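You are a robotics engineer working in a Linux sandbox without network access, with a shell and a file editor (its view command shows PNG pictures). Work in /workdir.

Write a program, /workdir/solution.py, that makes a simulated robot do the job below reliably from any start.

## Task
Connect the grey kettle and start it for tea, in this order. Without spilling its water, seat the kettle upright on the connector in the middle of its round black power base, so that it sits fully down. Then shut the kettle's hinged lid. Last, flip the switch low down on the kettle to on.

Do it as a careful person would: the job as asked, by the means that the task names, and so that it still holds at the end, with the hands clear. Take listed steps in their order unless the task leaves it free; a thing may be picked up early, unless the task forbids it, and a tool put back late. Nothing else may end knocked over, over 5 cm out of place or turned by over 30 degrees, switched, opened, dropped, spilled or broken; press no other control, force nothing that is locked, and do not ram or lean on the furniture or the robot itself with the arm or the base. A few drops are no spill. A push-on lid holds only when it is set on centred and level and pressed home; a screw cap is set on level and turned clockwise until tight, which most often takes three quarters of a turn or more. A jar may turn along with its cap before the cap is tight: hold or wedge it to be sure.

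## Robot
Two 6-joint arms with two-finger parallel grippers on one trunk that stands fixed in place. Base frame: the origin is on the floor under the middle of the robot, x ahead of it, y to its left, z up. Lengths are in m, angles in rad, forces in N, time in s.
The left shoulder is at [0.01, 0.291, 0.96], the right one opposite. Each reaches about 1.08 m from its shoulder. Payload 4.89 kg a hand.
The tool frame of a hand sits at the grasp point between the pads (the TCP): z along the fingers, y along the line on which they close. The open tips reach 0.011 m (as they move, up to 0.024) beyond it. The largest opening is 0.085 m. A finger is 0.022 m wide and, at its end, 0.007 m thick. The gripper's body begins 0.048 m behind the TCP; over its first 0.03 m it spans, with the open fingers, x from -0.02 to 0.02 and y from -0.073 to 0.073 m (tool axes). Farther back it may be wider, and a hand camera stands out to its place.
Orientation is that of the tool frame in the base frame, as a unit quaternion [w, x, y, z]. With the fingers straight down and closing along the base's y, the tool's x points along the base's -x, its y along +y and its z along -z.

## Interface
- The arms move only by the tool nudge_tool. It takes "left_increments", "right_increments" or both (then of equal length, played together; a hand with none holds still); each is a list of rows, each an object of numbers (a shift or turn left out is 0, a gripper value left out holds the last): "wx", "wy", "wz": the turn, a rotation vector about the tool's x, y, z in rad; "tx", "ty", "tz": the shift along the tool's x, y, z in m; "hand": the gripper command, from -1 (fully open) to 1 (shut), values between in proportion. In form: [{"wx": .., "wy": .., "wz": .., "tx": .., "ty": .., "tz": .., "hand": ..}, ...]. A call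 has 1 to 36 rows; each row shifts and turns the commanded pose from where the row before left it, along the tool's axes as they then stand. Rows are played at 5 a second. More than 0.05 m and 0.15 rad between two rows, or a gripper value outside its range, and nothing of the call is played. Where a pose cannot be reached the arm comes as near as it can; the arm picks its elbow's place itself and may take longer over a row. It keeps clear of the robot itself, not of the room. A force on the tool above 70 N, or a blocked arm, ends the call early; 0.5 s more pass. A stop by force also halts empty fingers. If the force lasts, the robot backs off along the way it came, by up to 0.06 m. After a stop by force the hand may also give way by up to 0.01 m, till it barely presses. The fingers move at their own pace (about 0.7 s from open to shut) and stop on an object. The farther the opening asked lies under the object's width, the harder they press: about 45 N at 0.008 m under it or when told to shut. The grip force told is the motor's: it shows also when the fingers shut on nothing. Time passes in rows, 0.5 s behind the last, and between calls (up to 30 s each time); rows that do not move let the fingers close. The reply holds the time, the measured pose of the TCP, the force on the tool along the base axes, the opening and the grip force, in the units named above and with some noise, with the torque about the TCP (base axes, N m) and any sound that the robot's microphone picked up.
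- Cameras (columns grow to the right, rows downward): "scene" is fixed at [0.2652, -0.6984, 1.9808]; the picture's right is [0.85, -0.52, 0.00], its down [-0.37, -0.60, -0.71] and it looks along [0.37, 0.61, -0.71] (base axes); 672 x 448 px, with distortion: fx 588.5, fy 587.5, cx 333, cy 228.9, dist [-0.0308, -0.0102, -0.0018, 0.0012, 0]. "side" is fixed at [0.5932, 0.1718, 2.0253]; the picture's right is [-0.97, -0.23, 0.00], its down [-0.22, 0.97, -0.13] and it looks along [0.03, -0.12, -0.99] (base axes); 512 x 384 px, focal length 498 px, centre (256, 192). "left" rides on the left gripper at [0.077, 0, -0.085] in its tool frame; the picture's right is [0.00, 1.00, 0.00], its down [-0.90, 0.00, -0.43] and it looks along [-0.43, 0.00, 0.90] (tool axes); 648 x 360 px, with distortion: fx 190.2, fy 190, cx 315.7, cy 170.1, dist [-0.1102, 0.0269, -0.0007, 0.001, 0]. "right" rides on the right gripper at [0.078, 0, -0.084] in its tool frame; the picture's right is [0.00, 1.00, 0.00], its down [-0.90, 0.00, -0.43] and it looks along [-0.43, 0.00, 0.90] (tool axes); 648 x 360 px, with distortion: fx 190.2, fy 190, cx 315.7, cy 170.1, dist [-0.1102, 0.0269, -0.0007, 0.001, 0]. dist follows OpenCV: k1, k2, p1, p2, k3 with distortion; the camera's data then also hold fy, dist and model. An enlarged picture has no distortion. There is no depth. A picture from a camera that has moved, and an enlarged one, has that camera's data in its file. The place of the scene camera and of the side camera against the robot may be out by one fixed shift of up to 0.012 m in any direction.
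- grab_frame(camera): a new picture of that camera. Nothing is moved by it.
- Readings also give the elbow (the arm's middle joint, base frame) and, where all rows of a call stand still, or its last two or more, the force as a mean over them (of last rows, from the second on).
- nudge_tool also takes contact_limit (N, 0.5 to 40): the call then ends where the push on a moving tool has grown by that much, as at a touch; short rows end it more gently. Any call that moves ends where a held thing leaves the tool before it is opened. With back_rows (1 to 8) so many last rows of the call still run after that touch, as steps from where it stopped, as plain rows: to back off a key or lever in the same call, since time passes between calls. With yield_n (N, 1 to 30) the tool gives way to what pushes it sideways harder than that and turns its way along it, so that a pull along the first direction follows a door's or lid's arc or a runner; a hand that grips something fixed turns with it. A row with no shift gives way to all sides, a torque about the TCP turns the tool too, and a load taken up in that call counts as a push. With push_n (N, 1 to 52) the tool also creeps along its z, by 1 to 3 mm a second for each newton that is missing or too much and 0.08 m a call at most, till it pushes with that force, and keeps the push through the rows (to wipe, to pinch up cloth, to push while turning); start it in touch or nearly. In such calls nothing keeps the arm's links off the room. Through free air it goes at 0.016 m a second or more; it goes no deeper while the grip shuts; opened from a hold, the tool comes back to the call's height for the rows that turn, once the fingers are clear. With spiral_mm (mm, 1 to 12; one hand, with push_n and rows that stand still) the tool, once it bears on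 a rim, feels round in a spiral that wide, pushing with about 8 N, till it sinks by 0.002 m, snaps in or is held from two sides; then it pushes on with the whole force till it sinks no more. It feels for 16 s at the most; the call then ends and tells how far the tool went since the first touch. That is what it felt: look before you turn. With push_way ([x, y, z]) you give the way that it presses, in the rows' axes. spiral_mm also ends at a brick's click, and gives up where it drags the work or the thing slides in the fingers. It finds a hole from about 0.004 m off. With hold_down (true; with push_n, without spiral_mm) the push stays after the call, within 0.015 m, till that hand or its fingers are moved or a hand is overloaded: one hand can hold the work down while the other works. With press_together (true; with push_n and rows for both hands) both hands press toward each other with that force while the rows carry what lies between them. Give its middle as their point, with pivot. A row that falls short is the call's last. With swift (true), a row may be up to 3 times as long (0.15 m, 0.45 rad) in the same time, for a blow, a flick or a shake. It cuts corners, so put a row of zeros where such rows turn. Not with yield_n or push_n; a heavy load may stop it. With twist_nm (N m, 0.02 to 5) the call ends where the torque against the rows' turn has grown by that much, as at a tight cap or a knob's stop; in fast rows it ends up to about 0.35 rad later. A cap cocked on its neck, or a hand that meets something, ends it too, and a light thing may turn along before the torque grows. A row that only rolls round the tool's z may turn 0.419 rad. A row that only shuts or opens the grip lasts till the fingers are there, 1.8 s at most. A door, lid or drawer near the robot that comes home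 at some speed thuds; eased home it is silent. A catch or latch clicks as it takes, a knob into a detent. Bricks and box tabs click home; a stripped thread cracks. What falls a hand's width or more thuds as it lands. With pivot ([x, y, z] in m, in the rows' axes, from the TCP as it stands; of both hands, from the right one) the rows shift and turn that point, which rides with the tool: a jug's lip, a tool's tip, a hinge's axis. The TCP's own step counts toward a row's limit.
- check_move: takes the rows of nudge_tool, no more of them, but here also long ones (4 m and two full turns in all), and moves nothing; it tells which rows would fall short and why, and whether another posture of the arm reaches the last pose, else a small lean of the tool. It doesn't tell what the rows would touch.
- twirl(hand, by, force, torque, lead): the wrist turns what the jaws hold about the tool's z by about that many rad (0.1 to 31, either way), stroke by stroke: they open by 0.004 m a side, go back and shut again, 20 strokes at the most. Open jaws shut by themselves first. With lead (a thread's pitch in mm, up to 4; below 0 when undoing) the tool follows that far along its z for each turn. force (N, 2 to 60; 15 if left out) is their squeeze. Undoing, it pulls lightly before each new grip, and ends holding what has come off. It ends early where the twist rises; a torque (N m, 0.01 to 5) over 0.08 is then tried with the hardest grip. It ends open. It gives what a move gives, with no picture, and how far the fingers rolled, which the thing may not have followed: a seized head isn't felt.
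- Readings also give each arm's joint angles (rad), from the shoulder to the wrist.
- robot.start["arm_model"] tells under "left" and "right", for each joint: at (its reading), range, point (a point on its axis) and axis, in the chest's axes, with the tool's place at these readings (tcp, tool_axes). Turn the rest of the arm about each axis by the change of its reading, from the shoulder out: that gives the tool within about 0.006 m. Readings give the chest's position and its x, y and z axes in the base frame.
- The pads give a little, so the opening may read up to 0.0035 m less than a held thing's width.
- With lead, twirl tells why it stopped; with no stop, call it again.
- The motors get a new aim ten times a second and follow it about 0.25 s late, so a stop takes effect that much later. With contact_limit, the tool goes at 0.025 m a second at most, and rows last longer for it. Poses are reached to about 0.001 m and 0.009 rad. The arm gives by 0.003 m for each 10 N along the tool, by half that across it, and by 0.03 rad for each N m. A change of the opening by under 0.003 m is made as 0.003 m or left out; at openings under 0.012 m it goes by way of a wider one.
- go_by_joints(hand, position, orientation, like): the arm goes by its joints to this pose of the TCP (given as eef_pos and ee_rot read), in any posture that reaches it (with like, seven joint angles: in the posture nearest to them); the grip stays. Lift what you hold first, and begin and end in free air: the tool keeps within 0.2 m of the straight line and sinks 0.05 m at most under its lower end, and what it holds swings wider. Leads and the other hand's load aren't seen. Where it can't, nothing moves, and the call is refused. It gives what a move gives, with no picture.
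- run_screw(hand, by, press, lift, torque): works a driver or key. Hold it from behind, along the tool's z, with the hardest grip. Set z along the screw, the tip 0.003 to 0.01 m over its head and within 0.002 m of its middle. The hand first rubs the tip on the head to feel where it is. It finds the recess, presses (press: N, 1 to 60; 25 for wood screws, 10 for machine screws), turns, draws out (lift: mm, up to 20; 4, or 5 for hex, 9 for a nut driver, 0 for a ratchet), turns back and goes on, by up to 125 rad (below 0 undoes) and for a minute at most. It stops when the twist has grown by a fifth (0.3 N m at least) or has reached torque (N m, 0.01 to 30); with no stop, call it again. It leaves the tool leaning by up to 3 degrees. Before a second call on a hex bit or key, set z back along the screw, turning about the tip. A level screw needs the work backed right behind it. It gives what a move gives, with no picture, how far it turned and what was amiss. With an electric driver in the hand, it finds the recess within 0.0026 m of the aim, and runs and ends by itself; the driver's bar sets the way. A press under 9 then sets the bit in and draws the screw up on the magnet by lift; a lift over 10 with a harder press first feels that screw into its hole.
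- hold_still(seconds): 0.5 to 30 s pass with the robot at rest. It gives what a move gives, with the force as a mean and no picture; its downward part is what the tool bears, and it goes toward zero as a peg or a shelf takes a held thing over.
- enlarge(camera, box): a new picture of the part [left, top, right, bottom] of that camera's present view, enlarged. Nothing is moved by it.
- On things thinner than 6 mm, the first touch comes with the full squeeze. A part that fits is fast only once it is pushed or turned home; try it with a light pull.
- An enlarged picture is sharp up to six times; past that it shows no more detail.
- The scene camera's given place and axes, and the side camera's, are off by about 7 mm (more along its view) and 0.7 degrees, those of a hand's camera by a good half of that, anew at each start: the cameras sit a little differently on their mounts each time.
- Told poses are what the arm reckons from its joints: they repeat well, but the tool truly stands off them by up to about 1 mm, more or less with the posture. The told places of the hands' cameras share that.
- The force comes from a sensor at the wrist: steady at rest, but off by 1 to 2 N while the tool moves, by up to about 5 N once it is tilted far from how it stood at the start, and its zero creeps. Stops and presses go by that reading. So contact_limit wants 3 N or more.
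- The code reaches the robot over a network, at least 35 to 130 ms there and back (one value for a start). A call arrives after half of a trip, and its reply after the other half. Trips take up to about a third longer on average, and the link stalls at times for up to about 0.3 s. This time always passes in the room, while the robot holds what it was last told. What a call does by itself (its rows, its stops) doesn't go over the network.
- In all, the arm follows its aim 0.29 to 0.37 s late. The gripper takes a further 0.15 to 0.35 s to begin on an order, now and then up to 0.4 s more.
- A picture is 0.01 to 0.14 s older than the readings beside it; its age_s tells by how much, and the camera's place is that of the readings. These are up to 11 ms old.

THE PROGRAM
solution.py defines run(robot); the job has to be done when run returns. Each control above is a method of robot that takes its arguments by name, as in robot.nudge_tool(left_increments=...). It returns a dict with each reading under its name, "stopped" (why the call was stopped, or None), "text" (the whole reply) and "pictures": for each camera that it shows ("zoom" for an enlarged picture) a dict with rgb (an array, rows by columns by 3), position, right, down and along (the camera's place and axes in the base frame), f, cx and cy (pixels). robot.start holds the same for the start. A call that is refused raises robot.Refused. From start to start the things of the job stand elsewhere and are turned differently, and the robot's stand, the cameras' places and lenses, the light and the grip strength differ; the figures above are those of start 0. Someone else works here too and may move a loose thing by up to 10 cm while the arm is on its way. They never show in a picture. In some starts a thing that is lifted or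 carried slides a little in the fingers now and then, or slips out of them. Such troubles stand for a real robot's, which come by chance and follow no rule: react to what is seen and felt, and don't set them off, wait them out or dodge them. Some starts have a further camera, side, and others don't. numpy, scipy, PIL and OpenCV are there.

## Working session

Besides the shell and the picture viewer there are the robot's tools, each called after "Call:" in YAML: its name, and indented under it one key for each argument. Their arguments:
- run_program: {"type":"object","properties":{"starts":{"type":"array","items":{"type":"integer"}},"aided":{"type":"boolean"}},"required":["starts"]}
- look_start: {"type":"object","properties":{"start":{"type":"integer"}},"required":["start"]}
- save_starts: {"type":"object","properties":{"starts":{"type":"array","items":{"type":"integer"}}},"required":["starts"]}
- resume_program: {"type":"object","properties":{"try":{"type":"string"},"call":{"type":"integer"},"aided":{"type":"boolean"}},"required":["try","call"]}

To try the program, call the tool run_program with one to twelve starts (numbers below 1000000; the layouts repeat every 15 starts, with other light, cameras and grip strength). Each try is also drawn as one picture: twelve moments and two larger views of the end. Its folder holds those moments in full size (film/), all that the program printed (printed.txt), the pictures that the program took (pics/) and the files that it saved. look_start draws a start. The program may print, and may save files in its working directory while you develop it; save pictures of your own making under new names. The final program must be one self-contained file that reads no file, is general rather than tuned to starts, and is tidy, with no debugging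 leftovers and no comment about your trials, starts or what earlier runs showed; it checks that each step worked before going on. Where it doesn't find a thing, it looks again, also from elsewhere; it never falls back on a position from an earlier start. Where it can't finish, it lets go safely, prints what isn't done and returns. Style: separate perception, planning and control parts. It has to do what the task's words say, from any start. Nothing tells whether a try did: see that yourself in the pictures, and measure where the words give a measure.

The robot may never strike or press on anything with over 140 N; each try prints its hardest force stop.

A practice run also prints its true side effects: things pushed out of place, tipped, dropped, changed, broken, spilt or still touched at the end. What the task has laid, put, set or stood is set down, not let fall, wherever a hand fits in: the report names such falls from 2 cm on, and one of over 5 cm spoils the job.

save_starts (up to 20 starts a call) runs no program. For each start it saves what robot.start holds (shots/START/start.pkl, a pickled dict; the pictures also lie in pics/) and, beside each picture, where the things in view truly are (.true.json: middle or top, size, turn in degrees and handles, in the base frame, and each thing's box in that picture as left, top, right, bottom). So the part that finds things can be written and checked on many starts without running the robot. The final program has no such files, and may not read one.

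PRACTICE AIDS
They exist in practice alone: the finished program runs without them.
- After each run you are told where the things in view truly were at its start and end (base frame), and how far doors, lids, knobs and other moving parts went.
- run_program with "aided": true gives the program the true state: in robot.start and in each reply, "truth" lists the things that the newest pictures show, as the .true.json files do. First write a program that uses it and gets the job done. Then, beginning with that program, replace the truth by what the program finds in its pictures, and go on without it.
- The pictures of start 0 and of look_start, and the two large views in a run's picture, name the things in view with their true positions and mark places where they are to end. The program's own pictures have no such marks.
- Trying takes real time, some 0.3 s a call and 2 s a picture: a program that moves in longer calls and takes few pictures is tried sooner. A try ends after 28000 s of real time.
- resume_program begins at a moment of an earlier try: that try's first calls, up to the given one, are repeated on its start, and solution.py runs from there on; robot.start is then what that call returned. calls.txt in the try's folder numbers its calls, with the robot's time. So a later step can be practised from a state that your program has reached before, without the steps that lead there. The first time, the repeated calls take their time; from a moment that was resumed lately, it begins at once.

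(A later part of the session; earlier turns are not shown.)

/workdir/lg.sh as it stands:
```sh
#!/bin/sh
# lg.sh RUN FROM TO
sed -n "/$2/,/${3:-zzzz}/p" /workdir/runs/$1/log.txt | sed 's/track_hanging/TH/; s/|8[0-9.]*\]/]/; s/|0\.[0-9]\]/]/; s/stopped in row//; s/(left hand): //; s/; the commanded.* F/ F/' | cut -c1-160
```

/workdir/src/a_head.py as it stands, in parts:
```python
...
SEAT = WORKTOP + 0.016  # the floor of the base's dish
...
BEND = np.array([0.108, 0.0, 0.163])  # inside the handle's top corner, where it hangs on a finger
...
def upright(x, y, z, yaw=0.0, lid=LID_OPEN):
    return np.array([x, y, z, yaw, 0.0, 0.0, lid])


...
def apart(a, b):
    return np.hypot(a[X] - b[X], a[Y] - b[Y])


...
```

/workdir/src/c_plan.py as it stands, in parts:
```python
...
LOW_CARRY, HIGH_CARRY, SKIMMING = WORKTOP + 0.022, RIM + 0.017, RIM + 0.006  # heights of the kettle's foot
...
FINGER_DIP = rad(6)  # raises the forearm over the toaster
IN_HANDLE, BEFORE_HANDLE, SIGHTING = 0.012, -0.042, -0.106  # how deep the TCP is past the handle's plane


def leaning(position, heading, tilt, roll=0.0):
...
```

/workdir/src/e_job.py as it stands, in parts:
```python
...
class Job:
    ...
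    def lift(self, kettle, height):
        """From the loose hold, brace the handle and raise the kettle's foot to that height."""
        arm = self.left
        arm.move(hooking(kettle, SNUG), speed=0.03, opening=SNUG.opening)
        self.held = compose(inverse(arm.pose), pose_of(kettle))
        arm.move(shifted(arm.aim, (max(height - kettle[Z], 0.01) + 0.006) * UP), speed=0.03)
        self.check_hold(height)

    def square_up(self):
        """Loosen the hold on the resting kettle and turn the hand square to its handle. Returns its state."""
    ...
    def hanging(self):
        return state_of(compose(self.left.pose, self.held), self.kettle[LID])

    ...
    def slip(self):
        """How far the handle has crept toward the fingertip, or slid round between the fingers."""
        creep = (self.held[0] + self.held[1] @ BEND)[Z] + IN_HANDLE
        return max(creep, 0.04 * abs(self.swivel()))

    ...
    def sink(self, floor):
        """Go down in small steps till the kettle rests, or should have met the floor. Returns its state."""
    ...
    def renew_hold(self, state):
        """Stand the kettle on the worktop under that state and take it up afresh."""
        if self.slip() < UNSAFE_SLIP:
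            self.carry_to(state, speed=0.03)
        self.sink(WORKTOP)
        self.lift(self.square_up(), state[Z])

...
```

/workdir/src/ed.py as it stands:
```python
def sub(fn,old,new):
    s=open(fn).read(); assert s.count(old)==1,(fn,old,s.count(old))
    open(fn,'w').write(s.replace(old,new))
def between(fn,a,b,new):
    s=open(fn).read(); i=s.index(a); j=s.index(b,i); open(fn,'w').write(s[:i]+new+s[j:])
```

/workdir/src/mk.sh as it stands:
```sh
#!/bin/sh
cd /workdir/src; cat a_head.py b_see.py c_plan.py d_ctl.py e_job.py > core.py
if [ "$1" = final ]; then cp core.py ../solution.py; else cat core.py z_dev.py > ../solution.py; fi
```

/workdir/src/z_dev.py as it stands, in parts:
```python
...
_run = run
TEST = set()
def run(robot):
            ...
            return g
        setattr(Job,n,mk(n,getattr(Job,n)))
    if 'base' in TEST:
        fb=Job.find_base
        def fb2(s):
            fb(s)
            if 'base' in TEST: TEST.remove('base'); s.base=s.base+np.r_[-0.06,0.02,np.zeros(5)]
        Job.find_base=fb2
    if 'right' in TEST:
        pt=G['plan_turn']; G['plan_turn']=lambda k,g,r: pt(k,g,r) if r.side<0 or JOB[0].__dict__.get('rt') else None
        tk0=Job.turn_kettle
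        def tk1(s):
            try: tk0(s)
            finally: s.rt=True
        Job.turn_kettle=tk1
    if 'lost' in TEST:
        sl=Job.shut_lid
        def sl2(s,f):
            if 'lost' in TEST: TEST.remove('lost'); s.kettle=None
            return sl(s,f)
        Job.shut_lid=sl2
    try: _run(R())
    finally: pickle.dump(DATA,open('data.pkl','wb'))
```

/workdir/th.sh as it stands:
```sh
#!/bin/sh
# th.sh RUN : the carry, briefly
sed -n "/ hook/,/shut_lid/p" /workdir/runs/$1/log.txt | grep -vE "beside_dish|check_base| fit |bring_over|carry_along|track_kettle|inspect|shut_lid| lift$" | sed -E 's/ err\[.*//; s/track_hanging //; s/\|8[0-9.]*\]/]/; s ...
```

```bash
cd /workdir; for s in 172 160; do echo == $s; ./th.sh 040_start$s | sed -E 's/ b\[.*//'; done
```

```text
== 172
 88 hook
121 [483 66 927|-116 -0.2 -0.2] q0.85 tw1.7 bz-8 mz-3 w13 Fz-14 o51
125 [483 67 921|-116 -0.3 -0.4] q0.85 tw1.7 bz-8 mz-3 w13 Fz-14 o51
129 [482 70 923|-118 -0.2 -0.6] q0.86 tw1.9 bz-8 mz-3 w13 Fz-14 o51
136 [481 161 920|-111 -0.6 -0.4] q0.83 tw1.7 bz-9 mz-3 w13 Fz-14 o51
143 [481 253 922|-103 0.4 -0.6] q0.88 tw1.8 bz-9 mz-3 w12 Fz-14 o51
153 [598 251 921|-119 -0.4 -0.4] q0.87 tw1.7 bz-9 mz-4 w13 Fz-14 o51
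161 [716 253 935|-124 -0.0 -0.1] q0.79 tw1.4 bz-10 mz-5 w13 Fz-14 o51
171 [833 253 940|-124 0.3 0.1] q0.78 tw1.3 bz-9 mz-4 w13 Fz-14 o51
180 [944 252 939|-122 -1.0 2.3] q0.78 tw2.8 bz-9 mz-4 w11 Fz-13 o52
184 [942 252 938|-122 0.7 1.9] q0.76 tw2.8 bz-8 mz-4 w12 Fz-13 o52
184 lower_into_dish
188 [947 255 940|-122 1.3 1.6] q0.76 tw4.1 bz-8 mz-4 w12 Fz-14 o52
193 [949 243 933|-121 -2.8 0.8] q0.76 tw6.8 bz-8 mz-1 w10 Fz-12 o54
197 [950 248 942|-121 1.3 -0.9] q0.73 tw6.9 bz-8 mz-1 w12 Fz-14 o54
202 [951 251 940|-124 -0.7 -1.0] q0.80 tw6.5 bz-8 mz-1 w12 Fz-13 o54
218 stop: 3 the held thing left the tool F [-3.4, 0.8, -0.7]
220 [953 250 918|-130 2.2 1.4] q0.72 tw-0.3 bz-8 mz-6 w1.0 Fz-1 o50
225 [954 255 936|-128 2.6 0.8] q0.77 tw1.8 bz-8 mz-5 w13 Fz-14 o50
230 [963 251 943|-131 2.2 0.2] q0.75 tw-1.0 bz-8 mz-5 w12 Fz-14 o50
230 lower_into_dish
235 [952 211 941|-135 0.9 0.7] q0.77 tw-1.4 bz-8 mz-4 w13 Fz-14 o50
240 [949 212 929|-135 0.7 0.9] q0.74 tw-1.5 bz-8 mz-5 w12 Fz-14 o50
246 [953 249 927|-125 0.1 0.5] q0.75 tw-3.1 bz-8 mz-5 w13 Fz-14 o50
250 [953 252 930|-125 0.3 -0.5] q0.76 tw-4.1 bz-8 mz-5 w13 Fz-13 o50
254 [953 250 928|-124 -0.7 -0.6] q0.74 tw-5.1 bz-8 mz-4 w13 Fz-14 o50
264 stop: 3 the held thing left the tool F [-2.2, 1.3, -1.1]
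266 [953 251 917|-126 0.2 0.2] q0.71 tw-6.4 bz-6 mz-3 w1.0 Fz-3 o50
266 let_go
268 stop: 1 the held thing left the tool F [-1.9, 2.2, -2.4]
281 left at [951 251 916|-125 -0.0 0.0]
== 160
 96 hook
128 [541 71 921|-119 -1.8 1.1] q0.88 tw1.2 bz-11 mz-6 w12 Fz-14 o50
132 [541 71 921|-119 -0.1 0.2] q0.88 tw0.9 bz-11 mz-6 w13 Fz-13 o50
136 [532 77 921|-120 0.2 0.4] q0.83 tw0.7 bz-11 mz-6 w13 Fz-14 o51
142 [533 148 921|-115 -0.0 -0.2] q0.85 tw1.0 bz-10 mz-6 w13 Fz-8 o50
148 [531 218 922|-110 0.2 0.6] q0.87 tw1.1 bz-10 mz-6 w13 Fz-8 o50
157 [641 219 921|-126 -0.1 0.3] q0.85 tw0.7 bz-11 mz-7 w13 Fz-8 o50
164 [753 223 946|-133 2.2 -1.5] q0.83 tw0.3 bz-11 mz-7 w13 Fz-13 o50
168 [752 224 939|-132 0.3 0.5] q0.77 tw0.8 bz-12 mz-7 w13 Fz-13 o50
177 [857 219 939|-133 0.4 0.5] q0.82 tw0.6 bz-12 mz-8 w13 Fz-13 o50
184 [966 218 939|-133 0.4 0.6] q0.74 tw0.6 bz-12 mz-8 w13 Fz-13 o50
184 lower_into_dish
195 stop: 3 the held thing left the tool F [-2.5, -2.1, -0.2]
197 [967 218 919|-136 2.3 2.0] q0.70 tw-2.8 bz-11 mz-10 w0.6 Fz1 o47
202 [967 215 936|-137 1.4 1.8] q0.75 tw-3.5 bz-13 mz-12 w13 Fz-13 o50
202 lower_into_dish
206 [967 187 939|-143 2.1 1.3] q0.76 tw-3.6 bz-13 mz-11 w13 Fz-13 o50
210 [966 186 929|-144 1.8 1.6] q0.75 tw-3.5 bz-13 mz-11 w13 Fz-13 o50
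215 [965 217 929|-133 1.5 2.3] q0.71 tw-4.0 bz-13 mz-12 w13 Fz-13 o50
226 [971 215 919|-134 1.4 0.5] q0.73 tw-5.5 bz-14 mz-12 w7.6 Fz-3 o50
226 let_go
242 left at [972 216 916|-131 0.1 -0.2]
```

```bash
cd /workdir/src; cat > e4.py <<'E'
from ed import *
sub('e_job.py','(self.held[0] + self.held[1] @ BEND)[Z] + IN_HANDLE','(self.held[0] + self.held[1] @ BEND)[Z] + HANGS_BEHIND_TCP')
sub('c_plan.py',"how deep the TCP is past the handle's plane\n","how deep the TCP is past the handle's plane\nHANGS_BEHIND_TCP = 0.0075  # where the handle's bend settles on the finger once it is lifted\n")
sub('z_dev.py',"    if 'lost' in TEST:","""    if 'regrip' in TEST:
        cb=Job.check_base
        def cb2(s):
            h=s.hanging()
            if apart(h,s.base)>0.18: s.renew_hold(upright(*h[:4]))
            cb(s)
        Job.check_base=cb2
        ld=Job.lower_into_dish
        def ld2(s,goal,beside):
            if 'regrip' in TEST:
                TEST.remove('regrip'); s.sink(SEAT); s.lift(s.square_up(),HIGH_CARRY)
            return ld(s,goal,beside)
        Job.lower_into_dish=ld2
    if 'lost' in TEST:""")
sub('z_dev.py',"TEST = set()","TEST = {'regrip'}")
E
python e4.py; ./mk.sh
```

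```text
Traceback (most recent call last):
  File "/workdir/src/e4.py", line 4, in <module>
    sub('z_dev.py',"    if 'lost' in TEST:","""    if 'regrip' in TEST:
    ~~~^^^^^^^^^^^^^^^^^^^^^^^^^^^^^^^^^^^^^^^^^^^^^^^^^^^^^^^^^^^^^^^^
  File "/workdir/src/ed.py", line 2, in sub
    s=open(fn).read(); assert s.count(old)==1,(fn,old,s.count(old))
                              ^^^^^^^^^^^^^^^
AssertionError: ('z_dev.py', "    if 'lost' in TEST:", 2)
```

Call:
run_program:
  starts: [180,182,193,190,187,188,189,184]
  aided: true

```text
start 180: the program ran to its end; ended at 286 s after 168 calls; force stops 0; side effects: none; picture: runs/041_start180/film.png
truly, at the start (base frame, m): kettle middle [0.604, -0.012, 0.998], turned 163.0 degrees; kettle base middle [0.974, 0.189, 0.911], turned 50.0 degrees; kettle lid middle [0.583, -0.006, 1.156], turned to 82.0 degrees (shut 0.0, open 82.0); kettle switch middle [0.609, 0.088, 0.922], turned to 0.0 degrees (shut 0.0, open 14.0)
truly, at the end (base frame, m): kettle middle [0.951, 0.174, 1.014], turned -142.0 degrees; kettle base middle [0.981, 0.196, 0.911], turned 41.0 degrees; kettle lid middle [0.973, 0.191, 1.115], turned to -0.0 degrees (shut 0.0, open 82.0); kettle switch middle [0.874, 0.235, 0.929], turned to 14.0 degrees (shut 0.0, open 14.0)
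truly, parts that move: kettle lid turns from 0 (shut) to 82 (open) degrees: 82 at the start, -0 to 82 on the way, -0 at the end; kettle switch turns from 0 (shut) to 14 (open) degrees: 0 at the start, 0 to 14 on the way, 14 at the end; sandwich press switch turns from -7 (shut) to 7 (open) degrees: -7 at the start, -7 to -7 on the way, -7 at the end; sandwich press lid turns from 0 (shut) to 100 (open) degrees: -0 at the start, -0 to -0 on the way, -0 at the end; top drawer slides from 0 (shut) to 475 (open) mm: 0 at the start, 0 to 0 on the way, 0 at the end; kitchen scale tare button slides from 0 (shut) to 2 (open) mm: -0 at the start, -0 to -0 on the way, -0 at the end; toaster lever slides from 0 (shut) to 76 (open) mm: -0 at the start, -0 to -0 on the way, -0 at the end; toaster browning dial turns from 0 (shut) to 250 (open) degrees: 100 at the start, 100 to 100 on the way, 100 at the end
The kettle is seated, shut and on.

start 182: the program ran to its end; ended at 281 s after 162 calls; force stops 0; side effects: none; picture: runs/041_start182/film.png
truly, at the start (base frame, m): kettle middle [0.579, 0.176, 0.998], turned -19.0 degrees; kettle base middle [0.925, 0.19, 0.911], turned 64.0 degrees; kettle lid middle [0.6, 0.17, 1.156], turned to 82.0 degrees (shut 0.0, open 82.0); kettle switch middle [0.569, 0.077, 0.922], turned to 0.0 degrees (shut 0.0, open 14.0)
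truly, at the end (base frame, m): kettle middle [0.9, 0.17, 1.014], turned -143.0 degrees; kettle base middle [0.925, 0.19, 0.911], turned 64.0 degrees; kettle lid middle [0.923, 0.186, 1.115], turned to -0.0 degrees (shut 0.0, open 82.0); kettle switch middle [0.824, 0.232, 0.929], turned to 14.0 degrees (shut 0.0, open 14.0)
truly, parts that move: kettle lid turns from 0 (shut) to 82 (open) degrees: 82 at the start, -0 to 82 on the way, -0 at the end; kettle switch turns from 0 (shut) to 14 (open) degrees: 0 at the start, 0 to 14 on the way, 14 at the end; toaster lever slides from 0 (shut) to 76 (open) mm: -0 at the start, -0 to -0 on the way, -0 at the end; sandwich press lid turns from 0 (shut) to 100 (open) degrees: -0 at the start, -0 to -0 on the way, -0 at the end; sandwich press switch turns from -7 (shut) to 7 (open) degrees: -7 at the start, -7 to -7 on the way, -7 at the end; toaster browning dial turns from 0 (shut) to 250 (open) degrees: 100 at the start, 100 to 100 on the way, 100 at the end; toaster cancel button slides from 0 (shut) to 2 (open) mm: -0 at the start, -0 to -0 on the way, -0 at the end
The kettle is seated, shut and on.

start 193: the program ran to its end; ended at 299 s after 168 calls; force stops 0; side effects: none; picture: runs/041_start193/film.png
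truly, at the start (base frame, m): kettle middle [0.529, -0.048, 0.998], turned 61.0 degrees; kettle base middle [0.925, 0.19, 0.911], turned 66.0 degrees; kettle lid middle [0.539, -0.028, 1.156], turned to 82.0 degrees (shut 0.0, open 82.0); kettle switch middle [0.625, -0.073, 0.922], turned to 0.0 degrees (shut 0.0, open 14.0)
truly, at the end (base frame, m): kettle middle [0.899, 0.169, 1.014], turned -146.0 degrees; kettle base middle [0.926, 0.19, 0.911], turned 66.0 degrees; kettle lid middle [0.923, 0.185, 1.115], turned to -0.0 degrees (shut 0.0, open 82.0); kettle switch middle [0.826, 0.235, 0.929], turned to 14.0 degrees (shut 0.0, open 14.0)
truly, parts that move: kettle lid turns from 0 (shut) to 82 (open) degrees: 82 at the start, -0 to 82 on the way, -0 at the end; kettle switch turns from 0 (shut) to 14 (open) degrees: 0 at the start, 0 to 14 on the way, 14 at the end; toaster lever slides from 0 (shut) to 76 (open) mm: -0 at the start, -0 to -0 on the way, -0 at the end; sandwich press lid turns from 0 (shut) to 100 (open) degrees: -0 at the start, -0 to -0 on the way, -0 at the end; sandwich press switch turns from -7 (shut) to 7 (open) degrees: -7 at the start, -7 to -7 on the way, -7 at the end; top drawer slides from 0 (shut) to 475 (open) mm: 0 at the start, 0 to 0 on the way, 0 at the end; kitchen scale tare button slides from 0 (shut) to 2 (open) mm: -0 at the start, -0 to -0 on the way, -0 at the end; toaster browning dial turns from 0 (shut) to 250 (open) degrees: 100 at the start, 100 to 100 on the way, 100 at the end
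The kettle is seated, shut and on.

start 190: the program ran to its end; ended at 319 s after 205 calls; force stops 0; side effects: none; picture: runs/041_start190/film.png
truly, at the start (base frame, m): kettle middle [0.59, 0.108, 0.998], turned 110.0 degrees; kettle base middle [0.969, 0.219, 0.911], turned 83.0 degrees; kettle lid middle [0.582, 0.129, 1.156], turned to 82.0 degrees (shut 0.0, open 82.0); kettle switch middle [0.673, 0.164, 0.922], turned to 0.0 degrees (shut 0.0, open 14.0)
truly, at the end (base frame, m): kettle middle [0.95, 0.194, 1.014], turned -133.0 degrees; kettle base middle [0.975, 0.221, 0.911], turned 79.0 degrees; kettle lid middle [0.969, 0.214, 1.115], turned to -0.0 degrees (shut 0.0, open 82.0); kettle switch middle [0.863, 0.241, 0.929], turned to 14.0 degrees (shut 0.0, open 14.0)
truly, parts that move: kettle lid turns from 0 (shut) to 82 (open) degrees: 82 at the start, -0 to 82 on the way, -0 at the end; kettle switch turns from 0 (shut) to 14 (open) degrees: 0 at the start, 0 to 14 on the way, 14 at the end; toaster lever slides from 0 (shut) to 76 (open) mm: -0 at the start, -0 to -0 on the way, -0 at the end; toaster browning dial turns from 0 (shut) to 250 (open) degrees: 100 at the start, 100 to 100 on the way, 100 at the end; sandwich press lid turns from 0 (shut) to 100 (open) degrees: -0 at the start, -0 to -0 on the way, -0 at the end; sandwich press switch turns from -7 (shut) to 7 (open) degrees: -7 at the start, -7 to -7 on the way, -7 at the end; top drawer slides from 0 (shut) to 475 (open) mm: 0 at the start, 0 to 0 on the way, 0 at the end; kitchen scale tare button slides from 0 (shut) to 2 (open) mm: -0 at the start, -0 to -0 on the way, -0 at the end
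The kettle is seated, shut and on.

start 187: the program ran to its end; ended at 330 s after 218 calls; force stops 0; side effects: none; picture: runs/041_start187/film.png
truly, at the start (base frame, m): kettle middle [0.475, 0.04, 0.998], turned -86.0 degrees; kettle base middle [0.95, 0.255, 0.911], turned 96.0 degrees; kettle lid middle [0.477, 0.018, 1.156], turned to 82.0 degrees (shut 0.0, open 82.0); kettle switch middle [0.38, 0.009, 0.922], turned to 0.0 degrees (shut 0.0, open 14.0)
truly, at the end (base frame, m): kettle middle [0.934, 0.228, 1.014], turned -129.0 degrees; kettle base middle [0.957, 0.256, 0.911], turned 92.0 degrees; kettle lid middle [0.952, 0.25, 1.115], turned to -0.0 degrees (shut 0.0, open 82.0); kettle switch middle [0.844, 0.27, 0.929], turned to 14.0 degrees (shut 0.0, open 14.0)
truly, parts that move: kettle lid turns from 0 (shut) to 82 (open) degrees: 82 at the start, -0 to 82 on the way, -0 at the end; kettle switch turns from 0 (shut) to 14 (open) degrees: 0 at the start, 0 to 14 on the way, 14 at the end; toaster lever slides from 0 (shut) to 76 (open) mm: -0 at the start, -0 to -0 on the way, -0 at the end; sandwich press switch turns from -7 (shut) to 7 (open) degrees: -7 at the start, -7 to -7 on the way, -7 at the end; sandwich press lid turns from 0 (shut) to 100 (open) degrees: -0 at the start, -0 to -0 on the way, -0 at the end; kitchen scale tare button slides from 0 (shut) to 2 (open) mm: -0 at the start, -0 to -0 on the way, -0 at the end; top drawer slides from 0 (shut) to 475 (open) mm: 0 at the start, 0 to 0 on the way, 0 at the end; toaster browning dial turns from 0 (shut) to 250 (open) degrees: 100 at the start, 100 to 100 on the way, 100 at the end
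The kettle is seated, shut and on.

start 188: the program ran to its end; ended at 309 s after 174 calls; force stops 0; side effects: none; picture: runs/041_start188/film.png
truly, at the start (base frame, m): kettle middle [0.558, -0.051, 0.998], turned 130.0 degrees; kettle base middle [1.004, 0.243, 0.911], turned -36.0 degrees; kettle lid middle [0.543, -0.034, 1.156], turned to 82.0 degrees (shut 0.0, open 82.0); kettle switch middle [0.617, 0.029, 0.922], turned to 0.0 degrees (shut 0.0, open 14.0)
truly, at the end (base frame, m): kettle middle [0.985, 0.219, 1.014], turned -122.0 degrees; kettle base middle [1.004, 0.243, 0.911], turned -36.0 degrees; kettle lid middle [1.001, 0.243, 1.115], turned to -0.0 degrees (shut 0.0, open 82.0); kettle switch middle [0.892, 0.251, 0.929], turned to 14.0 degrees (shut 0.0, open 14.0)
truly, parts that move: kettle lid turns from 0 (shut) to 82 (open) degrees: 82 at the start, -0 to 82 on the way, -0 at the end; kettle switch turns from 0 (shut) to 14 (open) degrees: 0 at the start, 0 to 14 on the way, 14 at the end; sandwich press switch turns from -7 (shut) to 7 (open) degrees: -7 at the start, -7 to -7 on the way, -7 at the end; sandwich press lid turns from 0 (shut) to 100 (open) degrees: -0 at the start, -0 to -0 on the way, -0 at the end; top drawer slides from 0 (shut) to 475 (open) mm: 0 at the start, 0 to 0 on the way, 0 at the end; toaster lever slides from 0 (shut) to 76 (open) mm: -0 at the start, -0 to -0 on the way, -0 at the end; toaster browning dial turns from 0 (shut) to 250 (open) degrees: 100 at the start, 100 to 100 on the way, 100 at the end; tripod leg turns from 0 (shut) to 26 (open) degrees: -0 at the start, -0 to -0 on the way, -0 at the end
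The kettle is seated, shut and on.

start 189: the program ran to its end; ended at 302 s after 180 calls; force stops 0; side effects: none; picture: runs/041_start189/film.png
truly, at the start (base frame, m): kettle middle [0.577, 0.149, 0.998], turned 96.0 degrees; kettle base middle [0.84, 0.261, 0.911], turned 4.0 degrees; kettle lid middle [0.574, 0.171, 1.156], turned to 82.0 degrees (shut 0.0, open 82.0); kettle switch middle [0.671, 0.184, 0.922], turned to 0.0 degrees (shut 0.0, open 14.0)
truly, at the end (base frame, m): kettle middle [0.823, 0.235, 1.014], turned -125.0 degrees; kettle base middle [0.84, 0.261, 0.911], turned 4.0 degrees; kettle lid middle [0.839, 0.258, 1.115], turned to -0.0 degrees (shut 0.0, open 82.0); kettle switch middle [0.731, 0.27, 0.929], turned to 14.0 degrees (shut 0.0, open 14.0)
truly, parts that move: kettle lid turns from 0 (shut) to 82 (open) degrees: 82 at the start, -0 to 82 on the way, -0 at the end; kettle switch turns from 0 (shut) to 14 (open) degrees: 0 at the start, 0 to 14 on the way, 14 at the end; toaster lever slides from 0 (shut) to 76 (open) mm: -0 at the start, -0 to -0 on the way, -0 at the end; toaster browning dial turns from 0 (shut) to 250 (open) degrees: 100 at the start, 100 to 100 on the way, 100 at the end; sandwich press lid turns from 0 (shut) to 100 (open) degrees: -0 at the start, -0 to -0 on the way, -0 at the end; toaster cancel button slides from 0 (shut) to 2 (open) mm: -0 at the start, -0 to -0 on the way, -0 at the end; sandwich press switch turns from -7 (shut) to 7 (open) degrees: -7 at the start, -7 to -7 on the way, -7 at the end; top drawer slides from 0 (shut) to 475 (open) mm: 0 at the start, 0 to 0 on the way, 0 at the end
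The kettle is seated, shut and on.

start 184: the program ran to its end; ended at 276 s after 163 calls; force stops 0; side effects: none; picture: runs/041_start184/film.png
truly, at the start (base frame, m): kettle middle [0.482, 0.145, 0.998], turned -53.0 degrees; kettle base middle [0.935, 0.232, 0.911], turned 69.0 degrees; kettle lid middle [0.496, 0.128, 1.156], turned to 82.0 degrees (shut 0.0, open 82.0); kettle switch middle [0.42, 0.067, 0.922], turned to 0.0 degrees (shut 0.0, open 14.0)
truly, at the end (base frame, m): kettle middle [0.914, 0.207, 1.014], turned -133.0 degrees; kettle base middle [0.935, 0.232, 0.911], turned 69.0 degrees; kettle lid middle [0.934, 0.227, 1.115], turned to -0.0 degrees (shut 0.0, open 82.0); kettle switch middle [0.829, 0.256, 0.929], turned to 14.0 degrees (shut 0.0, open 14.0)
truly, parts that move: kettle lid turns from 0 (shut) to 82 (open) degrees: 82 at the start, -0 to 82 on the way, -0 at the end; kettle switch turns from 0 (shut) to 14 (open) degrees: 0 at the start, 0 to 14 on the way, 14 at the end; toaster lever slides from 0 (shut) to 76 (open) mm: -0 at the start, -0 to -0 on the way, -0 at the end; sandwich press lid turns from 0 (shut) to 100 (open) degrees: -0 at the start, -0 to -0 on the way, -0 at the end; sandwich press switch turns from -7 (shut) to 7 (open) degrees: -7 at the start, -7 to -7 on the way, -7 at the end; toaster browning dial turns from 0 (shut) to 250 (open) degrees: 100 at the start, 100 to 100 on the way, 100 at the end; toaster cancel button slides from 0 (shut) to 2 (open) mm: -0 at the start, -0 to -0 on the way, -0 at the end
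The kettle is seated, shut and on.
```

```bash
cd /workdir/src; cat > e5.py <<'E'
from ed import *
sub('z_dev.py',"    if 'right' in TEST:","""    if 'regrip' in TEST:
        cb=Job.check_base
        def cb2(s):
            h=s.hanging()
            if apart(h,s.base)>0.18: s.renew_hold(upright(*h[:4]))
            cb(s)
        Job.check_base=cb2
        ld=Job.lower_into_dish
        def ld2(s,goal,beside):
            if 'regrip' in TEST:
                TEST.remove('regrip'); s.sink(SEAT); s.lift(s.square_up(),HIGH_CARRY)
            return ld(s,goal,beside)
        Job.lower_into_dish=ld2
    if 'right' in TEST:""")
sub('z_dev.py',"TEST = set()","TEST = {'regrip'}")
E
python e5.py && ./mk.sh && grep -n "TEST =" ../solution.py; cd ..; grep -c "renew_hold\|outside" runs/041*/log.txt; for s in 180 189; do ./th.sh 041_start$s | sed -E 's/ b\[.*//' | tail -14; done
```

```text
1364:TEST = {'regrip'}
runs/041_start180/log.txt:0
runs/041_start182/log.txt:0
runs/041_start184/log.txt:0
runs/041_start187/log.txt:0
runs/041_start188/log.txt:0
runs/041_start189/log.txt:0
runs/041_start190/log.txt:0
runs/041_start193/log.txt:0
117 stop: 7 the held thing left the tool F [4.0, 2.0, -1.5]
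122 [585 -27 921|-137 -1.5 3.2] q0.78 tw1.0 bz-12 mz-7 w12 Fz-15 o53
126 [584 -26 921|-137 0.4 0.7] q0.78 tw0.9 bz-12 mz-8 w13 Fz-15 o53
130 [581 -23 923|-137 0.9 0.4] q0.77 tw0.8 bz-12 mz-8 w13 Fz-15 o53
137 [582 82 921|-126 1.0 0.4] q0.77 tw0.6 bz-11 mz-7 w13 Fz-16 o53
144 [582 188 922|-114 -0.0 1.1] q0.88 tw0.4 bz-10 mz-6 w13 Fz-16 o53
152 [677 190 924|-134 0.4 0.6] q0.86 tw0.2 bz-11 mz-7 w13 Fz-16 o53
160 [776 189 938|-144 0.3 1.0] q0.78 tw0.4 bz-12 mz-7 w13 Fz-15 o53
167 [876 191 942|-145 1.4 0.0] q0.77 tw-0.1 bz-12 mz-8 w13 Fz-16 o53
175 [975 190 939|-145 0.8 0.1] q0.78 tw0.3 bz-12 mz-8 w13 Fz-16 o53
175 lower_into_dish
191 [973 193 920|-143 1.0 -0.1] q0.79 tw1.6 bz-12 mz-8 w14 Fz2 o50
191 let_go
210 left at [975 193 916|-142 0.0 -0.0]
139 [484 116 921|-114 0.0 -0.2] q0.83 tw2.2 bz-9 mz-4 w12 Fz-14 o51
145 [485 188 922|-108 -0.3 -0.2] q0.78 tw2.3 bz-9 mz-4 w12 Fz-14 o51
152 [486 259 920|-103 -0.5 -0.3] q0.81 tw2.1 bz-9 mz-4 w12 Fz-14 o51
161 [602 261 934|-120 0.7 -0.1] q0.70 tw1.3 bz-9 mz-4 w13 Fz-14 o51
170 [710 249 932|-124 -4.6 4.2] q0.74 tw1.1 bz-9 mz-5 w13 Fz-14 o51
175 [720 260 948|-124 5.3 -2.7] q0.70 tw0.6 bz-8 mz-4 w14 Fz-13 o50
179 [709 248 933|-124 -4.5 4.2] q0.72 tw1.1 bz-9 mz-5 w13 Fz-14 o50
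184 [720 259 949|-124 5.3 -3.2] q0.71 tw1.1 bz-8 mz-3 w14 Fz-14 o50
194 [839 259 939|-124 -0.7 1.2] q0.74 tw1.2 bz-8 mz-4 w13 Fz-13 o50
194 lower_into_dish
211 [839 259 915|-124 0.0 0.8] q0.72 tw1.2 bz-8 mz-4 w10 Fz-1 o50
211 let_go
214 stop: 14 the held thing left the tool F [-0.1, 0.9, 1.2]
226 left at [840 260 915|-125 0.1 0.2]
```

```bash
cd /workdir; ./lg.sh 041_start189 "^161" "^211" | cut -c1-200; grep -n "track_hanging" runs/041_start189/log.txt | sed -n 7,13p | sed 's/.*err/err/'
```

```text
161.4    TH [602.8 261.2 934.5|-120.0 0.7 -0.1] q0.70 tw1.3 bz-9 mz-4 w13.0 Fz-14 o51.2 b[840 261] err[1.7 -0.8 0.0|0.1 -0.2 -0.4|-81.8]
161.4 check_base
162.7    fit [839.9 258.9] q0.97 err [-0.1 -2.1]
170.4    TH [710.4 249.0 932.8|-124.4 -4.6 4.2] q0.74 tw1.1 bz-9 mz-5 w13.3 Fz-14 o51.2 b[840 261] err[-8.6 -11.8 -7.0|-0.5 -4.2 4.0|-81.8]
175.0    TH [720.7 260.4 948.6|-124.6 5.3 -2.7] q0.70 tw0.6 bz-8 mz-4 w14.1 Fz-13 o50.8 b[840 261] err[1.7 -0.4 -0.4|0.0 -0.0 0.1|-81.8]
179.7    TH [709.9 248.5 933.2|-124.2 -4.5 4.2] q0.72 tw1.1 bz-9 mz-5 w13.1 Fz-14 o50.8 b[840 261] err[-9.4 -13.0 -8.1|-0.8 -4.6 4.5|-81.9]
184.4    TH [720.4 259.7 949.1|-124.4 5.3 -3.2] q0.71 tw1.1 bz-8 mz-3 w14.2 Fz-14 o50.8 b[840 261] err[1.4 -0.5 0.3|0.1 0.2 0.1|-81.9]
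194.4    TH [839.6 259.2 939.0|-124.8 -0.7 1.2] q0.74 tw1.2 bz-8 mz-4 w13.2 Fz-13 o50.8 b[840 261] err[1.0 -1.2 -0.7|-0.2 -0.6 0.9|-81.9]
194.4    beside_dish [839.4 240.8 916.0|-131.0 0.0 0.0]
194.4    beside_dish [839.4 220.8 916.0|-138.0 0.0 0.0]
194.4 lower_into_dish
211.0    TH [839.7 259.6 915.8|-124.8 0.0 0.8] q0.72 tw1.2 bz-8 mz-4 w10.3 Fz-1 o50.8 b[840 261] err[0.1 -0.5 -0.6|0.1 -0.3 1.0|-81.9]
err[-8.6 -11.8 -7.0|-0.5 -4.2 4.0|-81.8]
err[1.7 -0.4 -0.4|0.0 -0.0 0.1|-81.8]
err[-9.4 -13.0 -8.1|-0.8 -4.6 4.5|-81.9]
err[1.4 -0.5 0.3|0.1 0.2 0.1|-81.9]
err[1.0 -1.2 -0.7|-0.2 -0.6 0.9|-81.9]
err[0.1 -0.5 -0.6|0.1 -0.3 1.0|-81.9]
```

Call:
run_program:
  starts: [180,182,190,187,188,189]
  aided: true

```text
start 180: the program ran to its end; ended at 384 s after 258 calls; force stops 0; side effects: none; picture: runs/042_start180/film.png
truly, at the start (base frame, m): kettle middle [0.604, -0.012, 0.998], turned 163.0 degrees; kettle base middle [0.974, 0.189, 0.911], turned 50.0 degrees; kettle lid middle [0.583, -0.006, 1.156], turned to 82.0 degrees (shut 0.0, open 82.0); kettle switch middle [0.609, 0.088, 0.922], turned to 0.0 degrees (shut 0.0, open 14.0)
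truly, at the end (base frame, m): kettle middle [0.954, 0.169, 1.014], turned -142.0 degrees; kettle base middle [0.98, 0.193, 0.911], turned 43.0 degrees; kettle lid middle [0.977, 0.186, 1.115], turned to -0.0 degrees (shut 0.0, open 82.0); kettle switch middle [0.877, 0.23, 0.929], turned to 14.0 degrees (shut 0.0, open 14.0)
truly, parts that move: kettle lid turns from 0 (shut) to 82 (open) degrees: 82 at the start, -0 to 82 on the way, -0 at the end; kettle switch turns from 0 (shut) to 14 (open) degrees: 0 at the start, 0 to 14 on the way, 14 at the end; sandwich press switch turns from -7 (shut) to 7 (open) degrees: -7 at the start, -7 to -7 on the way, -7 at the end; sandwich press lid turns from 0 (shut) to 100 (open) degrees: -0 at the start, -0 to -0 on the way, -0 at the end; top drawer slides from 0 (shut) to 475 (open) mm: 0 at the start, 0 to 0 on the way, 0 at the end; kitchen scale tare button slides from 0 (shut) to 2 (open) mm: -0 at the start, -0 to -0 on the way, -0 at the end; toaster lever slides from 0 (shut) to 76 (open) mm: -0 at the start, -0 to -0 on the way, -0 at the end; toaster browning dial turns from 0 (shut) to 250 (open) degrees: 100 at the start, 100 to 100 on the way, 100 at the end
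The kettle is seated, shut and on.

start 182: the program ran to its end; ended at 367 s after 243 calls; force stops 0; side effects: none; picture: runs/042_start182/film.png
truly, at the start (base frame, m): kettle middle [0.579, 0.176, 0.998], turned -19.0 degrees; kettle base middle [0.925, 0.19, 0.911], turned 64.0 degrees; kettle lid middle [0.6, 0.17, 1.156], turned to 82.0 degrees (shut 0.0, open 82.0); kettle switch middle [0.569, 0.077, 0.922], turned to 0.0 degrees (shut 0.0, open 14.0)
truly, at the end (base frame, m): kettle middle [0.901, 0.168, 1.014], turned -144.0 degrees; kettle base middle [0.926, 0.19, 0.911], turned 64.0 degrees; kettle lid middle [0.924, 0.185, 1.115], turned to -0.0 degrees (shut 0.0, open 82.0); kettle switch middle [0.826, 0.232, 0.929], turned to 14.0 degrees (shut 0.0, open 14.0)
truly, parts that move: kettle lid turns from 0 (shut) to 82 (open) degrees: 82 at the start, -0 to 82 on the way, -0 at the end; kettle switch turns from 0 (shut) to 14 (open) degrees: 0 at the start, 0 to 14 on the way, 14 at the end; toaster lever slides from 0 (shut) to 76 (open) mm: -0 at the start, -0 to -0 on the way, -0 at the end; sandwich press lid turns from 0 (shut) to 100 (open) degrees: -0 at the start, -0 to -0 on the way, -0 at the end; sandwich press switch turns from -7 (shut) to 7 (open) degrees: -7 at the start, -7 to -7 on the way, -7 at the end; toaster browning dial turns from 0 (shut) to 250 (open) degrees: 100 at the start, 100 to 100 on the way, 100 at the end; toaster cancel button slides from 0 (shut) to 2 (open) mm: -0 at the start, -0 to -0 on the way, -0 at the end
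The kettle is seated, shut and on.

start 190: the program ran to its end; ended at 373 s after 252 calls; force stops 0; side effects: none; picture: runs/042_start190/film.png
truly, at the start (base frame, m): kettle middle [0.59, 0.108, 0.998], turned 110.0 degrees; kettle base middle [0.969, 0.219, 0.911], turned 83.0 degrees; kettle lid middle [0.582, 0.129, 1.156], turned to 82.0 degrees (shut 0.0, open 82.0); kettle switch middle [0.673, 0.164, 0.922], turned to 0.0 degrees (shut 0.0, open 14.0)
truly, at the end (base frame, m): kettle middle [0.949, 0.196, 1.014], turned -133.0 degrees; kettle base middle [0.975, 0.221, 0.911], turned 79.0 degrees; kettle lid middle [0.968, 0.216, 1.115], turned to -0.0 degrees (shut 0.0, open 82.0); kettle switch middle [0.863, 0.244, 0.929], turned to 14.0 degrees (shut 0.0, open 14.0)
truly, parts that move: kettle lid turns from 0 (shut) to 82 (open) degrees: 82 at the start, -0 to 82 on the way, -0 at the end; kettle switch turns from 0 (shut) to 14 (open) degrees: 0 at the start, 0 to 14 on the way, 14 at the end; toaster lever slides from 0 (shut) to 76 (open) mm: -0 at the start, -0 to -0 on the way, -0 at the end; toaster browning dial turns from 0 (shut) to 250 (open) degrees: 100 at the start, 100 to 100 on the way, 100 at the end; sandwich press lid turns from 0 (shut) to 100 (open) degrees: -0 at the start, -0 to -0 on the way, -0 at the end; sandwich press switch turns from -7 (shut) to 7 (open) degrees: -7 at the start, -7 to -7 on the way, -7 at the end; top drawer slides from 0 (shut) to 475 (open) mm: 0 at the start, 0 to 0 on the way, 0 at the end; kitchen scale tare button slides from 0 (shut) to 2 (open) mm: -0 at the start, -0 to -0 on the way, -0 at the end
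The kettle is seated, shut and on.

start 187: the program ran to its end; ended at 766 s after 592 calls; force stops 0; side effects: none; picture: runs/042_start187/film.png
truly, at the start (base frame, m): kettle middle [0.475, 0.04, 0.998], turned -86.0 degrees; kettle base middle [0.95, 0.255, 0.911], turned 96.0 degrees; kettle lid middle [0.477, 0.018, 1.156], turned to 82.0 degrees (shut 0.0, open 82.0); kettle switch middle [0.38, 0.009, 0.922], turned to 0.0 degrees (shut 0.0, open 14.0)
truly, at the end (base frame, m): kettle middle [0.936, 0.23, 1.014], turned -128.0 degrees; kettle base middle [0.958, 0.257, 0.911], turned 92.0 degrees; kettle lid middle [0.954, 0.251, 1.115], turned to -0.0 degrees (shut 0.0, open 82.0); kettle switch middle [0.847, 0.27, 0.929], turned to 14.0 degrees (shut 0.0, open 14.0)
truly, parts that move: kettle lid turns from 0 (shut) to 82 (open) degrees: 82 at the start, -0 to 82 on the way, -0 at the end; kettle switch turns from 0 (shut) to 14 (open) degrees: 0 at the start, 0 to 14 on the way, 14 at the end; toaster lever slides from 0 (shut) to 76 (open) mm: -0 at the start, -0 to -0 on the way, -0 at the end; sandwich press switch turns from -7 (shut) to 7 (open) degrees: -7 at the start, -7 to -7 on the way, -7 at the end; sandwich press lid turns from 0 (shut) to 100 (open) degrees: -0 at the start, -0 to -0 on the way, -0 at the end; kitchen scale tare button slides from 0 (shut) to 2 (open) mm: -0 at the start, -0 to -0 on the way, -0 at the end; top drawer slides from 0 (shut) to 475 (open) mm: 0 at the start, 0 to 0 on the way, 0 at the end; toaster browning dial turns from 0 (shut) to 250 (open) degrees: 100 at the start, 100 to 100 on the way, 100 at the end
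Setback: the kettle did not go down into the base
The kettle is seated, shut and on.

start 188: the program ran to its end; ended at 394 s after 250 calls; force stops 0; side effects: none; picture: runs/042_start188/film.png
truly, at the start (base frame, m): kettle middle [0.558, -0.051, 0.998], turned 130.0 degrees; kettle base middle [1.004, 0.243, 0.911], turned -36.0 degrees; kettle lid middle [0.543, -0.034, 1.156], turned to 82.0 degrees (shut 0.0, open 82.0); kettle switch middle [0.617, 0.029, 0.922], turned to 0.0 degrees (shut 0.0, open 14.0)
truly, at the end (base frame, m): kettle middle [0.988, 0.217, 1.014], turned -124.0 degrees; kettle base middle [1.004, 0.243, 0.911], turned -36.0 degrees; kettle lid middle [1.004, 0.24, 1.115], turned to -0.0 degrees (shut 0.0, open 82.0); kettle switch middle [0.896, 0.252, 0.929], turned to 14.0 degrees (shut 0.0, open 14.0)
truly, parts that move: kettle lid turns from 0 (shut) to 82 (open) degrees: 82 at the start, -0 to 82 on the way, -0 at the end; kettle switch turns from 0 (shut) to 14 (open) degrees: 0 at the start, 0 to 14 on the way, 14 at the end; sandwich press switch turns from -7 (shut) to 7 (open) degrees: -7 at the start, -7 to -7 on the way, -7 at the end; sandwich press lid turns from 0 (shut) to 100 (open) degrees: -0 at the start, -0 to -0 on the way, -0 at the end; top drawer slides from 0 (shut) to 475 (open) mm: 0 at the start, 0 to 0 on the way, 0 at the end; toaster lever slides from 0 (shut) to 76 (open) mm: -0 at the start, -0 to -0 on the way, -0 at the end; toaster browning dial turns from 0 (shut) to 250 (open) degrees: 100 at the start, 100 to 100 on the way, 100 at the end; tripod leg turns from 0 (shut) to 26 (open) degrees: -0 at the start, -0 to -0 on the way, -0 at the end
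The kettle is seated, shut and on.

start 189: the program ran to its end; ended at 375 s after 249 calls; force stops 0; side effects: none; picture: runs/042_start189/film.png
truly, at the start (base frame, m): kettle middle [0.577, 0.149, 0.998], turned 96.0 degrees; kettle base middle [0.84, 0.261, 0.911], turned 4.0 degrees; kettle lid middle [0.574, 0.171, 1.156], turned to 82.0 degrees (shut 0.0, open 82.0); kettle switch middle [0.671, 0.184, 0.922], turned to 0.0 degrees (shut 0.0, open 14.0)
truly, at the end (base frame, m): kettle middle [0.822, 0.234, 1.014], turned -123.0 degrees; kettle base middle [0.84, 0.261, 0.911], turned 4.0 degrees; kettle lid middle [0.838, 0.257, 1.115], turned to -0.0 degrees (shut 0.0, open 82.0); kettle switch middle [0.729, 0.266, 0.929], turned to 14.0 degrees (shut 0.0, open 14.0)
truly, parts that move: kettle lid turns from 0 (shut) to 82 (open) degrees: 82 at the start, -0 to 82 on the way, -0 at the end; kettle switch turns from 0 (shut) to 14 (open) degrees: 0 at the start, 0 to 14 on the way, 14 at the end; toaster lever slides from 0 (shut) to 76 (open) mm: -0 at the start, -0 to -0 on the way, -0 at the end; toaster browning dial turns from 0 (shut) to 250 (open) degrees: 100 at the start, 100 to 100 on the way, 100 at the end; sandwich press lid turns from 0 (shut) to 100 (open) degrees: -0 at the start, -0 to -0 on the way, -0 at the end; toaster cancel button slides from 0 (shut) to 2 (open) mm: -0 at the start, -0 to -0 on the way, -0 at the end; sandwich press switch turns from -7 (shut) to 7 (open) degrees: -7 at the start, -7 to -7 on the way, -7 at the end; top drawer slides from 0 (shut) to 475 (open) mm: 0 at the start, 0 to 0 on the way, 0 at the end
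The kettle is seated, shut and on.
```

```bash
cd /workdir; head -32 runs/041_start189/log.txt | cut -c1-170; echo; grep -l "|-8[0-9.]*\]" runs/0[34]*/log.txt
```

```text
  0.0 survey
 27.5    calibrate [ 5.1 -4.   3.2 -4.   3.6 -5.4] n376
 27.5    measure_room [0.34  0.592]
 40.1    calibrate [-2.7 -2.4 -0.2  2.3  7.7 -2.5] n233
 44.5    search_kettle [581.3 117.9 900.0|96.2 0.0 0.0|0.0] q0.70 err[0.4 -0.2 0.1|-0.2 -0.1 0.0|-82.0] #6
 44.5    plan_turn [-84. -84.  68.]
 44.5 pinch_and_turn
 44.5    plan_turn [-84. -84.  68.]
 52.3    track_kettle [581.7 118.2 900.0|96.6 0.0 0.0|0.0] q0.72 err[0.8 0.1 0.1|0.2 -0.1 0.0|-82.0] #7
 56.5    track_kettle [581.8 117.8 900.0|96.6 0.0 0.0|0.0] q0.96 err[0.9 -0.3 0.1|0.2 -0.1 0.0|-82.0] #8
 62.6    width 0.0235
 86.5    track_kettle [495.0 116.1 900.0|-114.4 0.0 0.0|0.0] q0.75 err[0.1 0.4 -0.0|0.1 0.0 0.1|-81.9] #9
 86.5 carry_to_base
 86.5 find_base
 95.1    search_base [838.3 261.5] q0.57 err [-1.7  0.5]
 99.7    fit [839.4 260.8] q0.97 err [-0.6 -0.2]
100.9    measure_lane [0.395 0.113]
100.9 hook
114.2    track_kettle [496.3 115.9 900.0|-116.2 0.0 0.0|0.0] q0.73 err[1.4 0.2 -0.0|-1.7 0.0 0.1|-81.9] #14
125.6 lift
132.1    track_hanging [497.9 114.3 927.9|-111.8 -0.6 -0.2|0.0] q0.77 tw2.4 bz-9 mz-3 w12.8 Fz-14 o51.2 b[840 261] err[1.7 1.5 1.2|1.1 -0.0 -0.3|-81.8]
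136.0    track_hanging [498.1 115.0 922.9|-111.8 0.3 -0.2|0.0] q0.80 tw2.2 bz-9 mz-3 w13.0 Fz-14 o51.2 b[840 261] err[1.5 0.9 1.3|0.8 -0.1 -0.4|-81.8]
136.0 bring_over_base
139.9    track_hanging [484.5 116.8 921.7|-114.6 0.0 -0.2|0.0] q0.83 tw2.2 bz-9 mz-4 w12.8 Fz-14 o51.2 b[840 261] err[1.6 1.1 1.7|0.6 -0.0 -0.3|-81.8]
145.9    track_hanging [485.5 188.1 922.0|-108.6 -0.3 -0.2|0.0] q0.78 tw2.3 bz-9 mz-4 w12.6 Fz-14 o51.2 b[840 261] err[1.5 1.0 1.1|0.8 -0.4 -0.3|-81.8]
152.0    track_hanging [486.0 259.5 920.9|-103.5 -0.5 -0.3|0.0] q0.81 tw2.1 bz-9 mz-4 w12.9 Fz-14 o51.2 b[840 261] err[1.5 1.0 0.8|0.6 -0.5 -0.2|-81.8]
161.4    track_hanging [602.8 261.2 934.5|-120.0 0.7 -0.1|0.0] q0.70 tw1.3 bz-9 mz-4 w13.0 Fz-14 o51.2 b[840 261] err[1.7 -0.8 0.0|0.1 -0.2 -0.4|-81.8]
161.4 check_base
162.7    fit [839.9 258.9] q0.97 err [-0.1 -2.1]
170.4    track_hanging [710.4 249.0 932.8|-124.4 -4.6 4.2|0.0] q0.74 tw1.1 bz-9 mz-5 w13.3 Fz-14 o51.2 b[840 261] err[-8.6 -11.8 -7.0|-0.5 -4.2 4.0|-81.8]
175.0    track_hanging [720.7 260.4 948.6|-124.6 5.3 -2.7|0.0] q0.70 tw0.6 bz-8 mz-4 w14.1 Fz-13 o50.8 b[840 261] err[1.7 -0.4 -0.4|0.0 -0.0 0.1|-81.8]
179.7    track_hanging [709.9 248.5 933.2|-124.2 -4.5 4.2|0.0] q0.72 tw1.1 bz-9 mz-5 w13.1 Fz-14 o50.8 b[840 261] err[-9.4 -13.0 -8.1|-0.8 -4.6 4.5|-81.9]

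runs/031_start188/log.txt
runs/041_start189/log.txt
```

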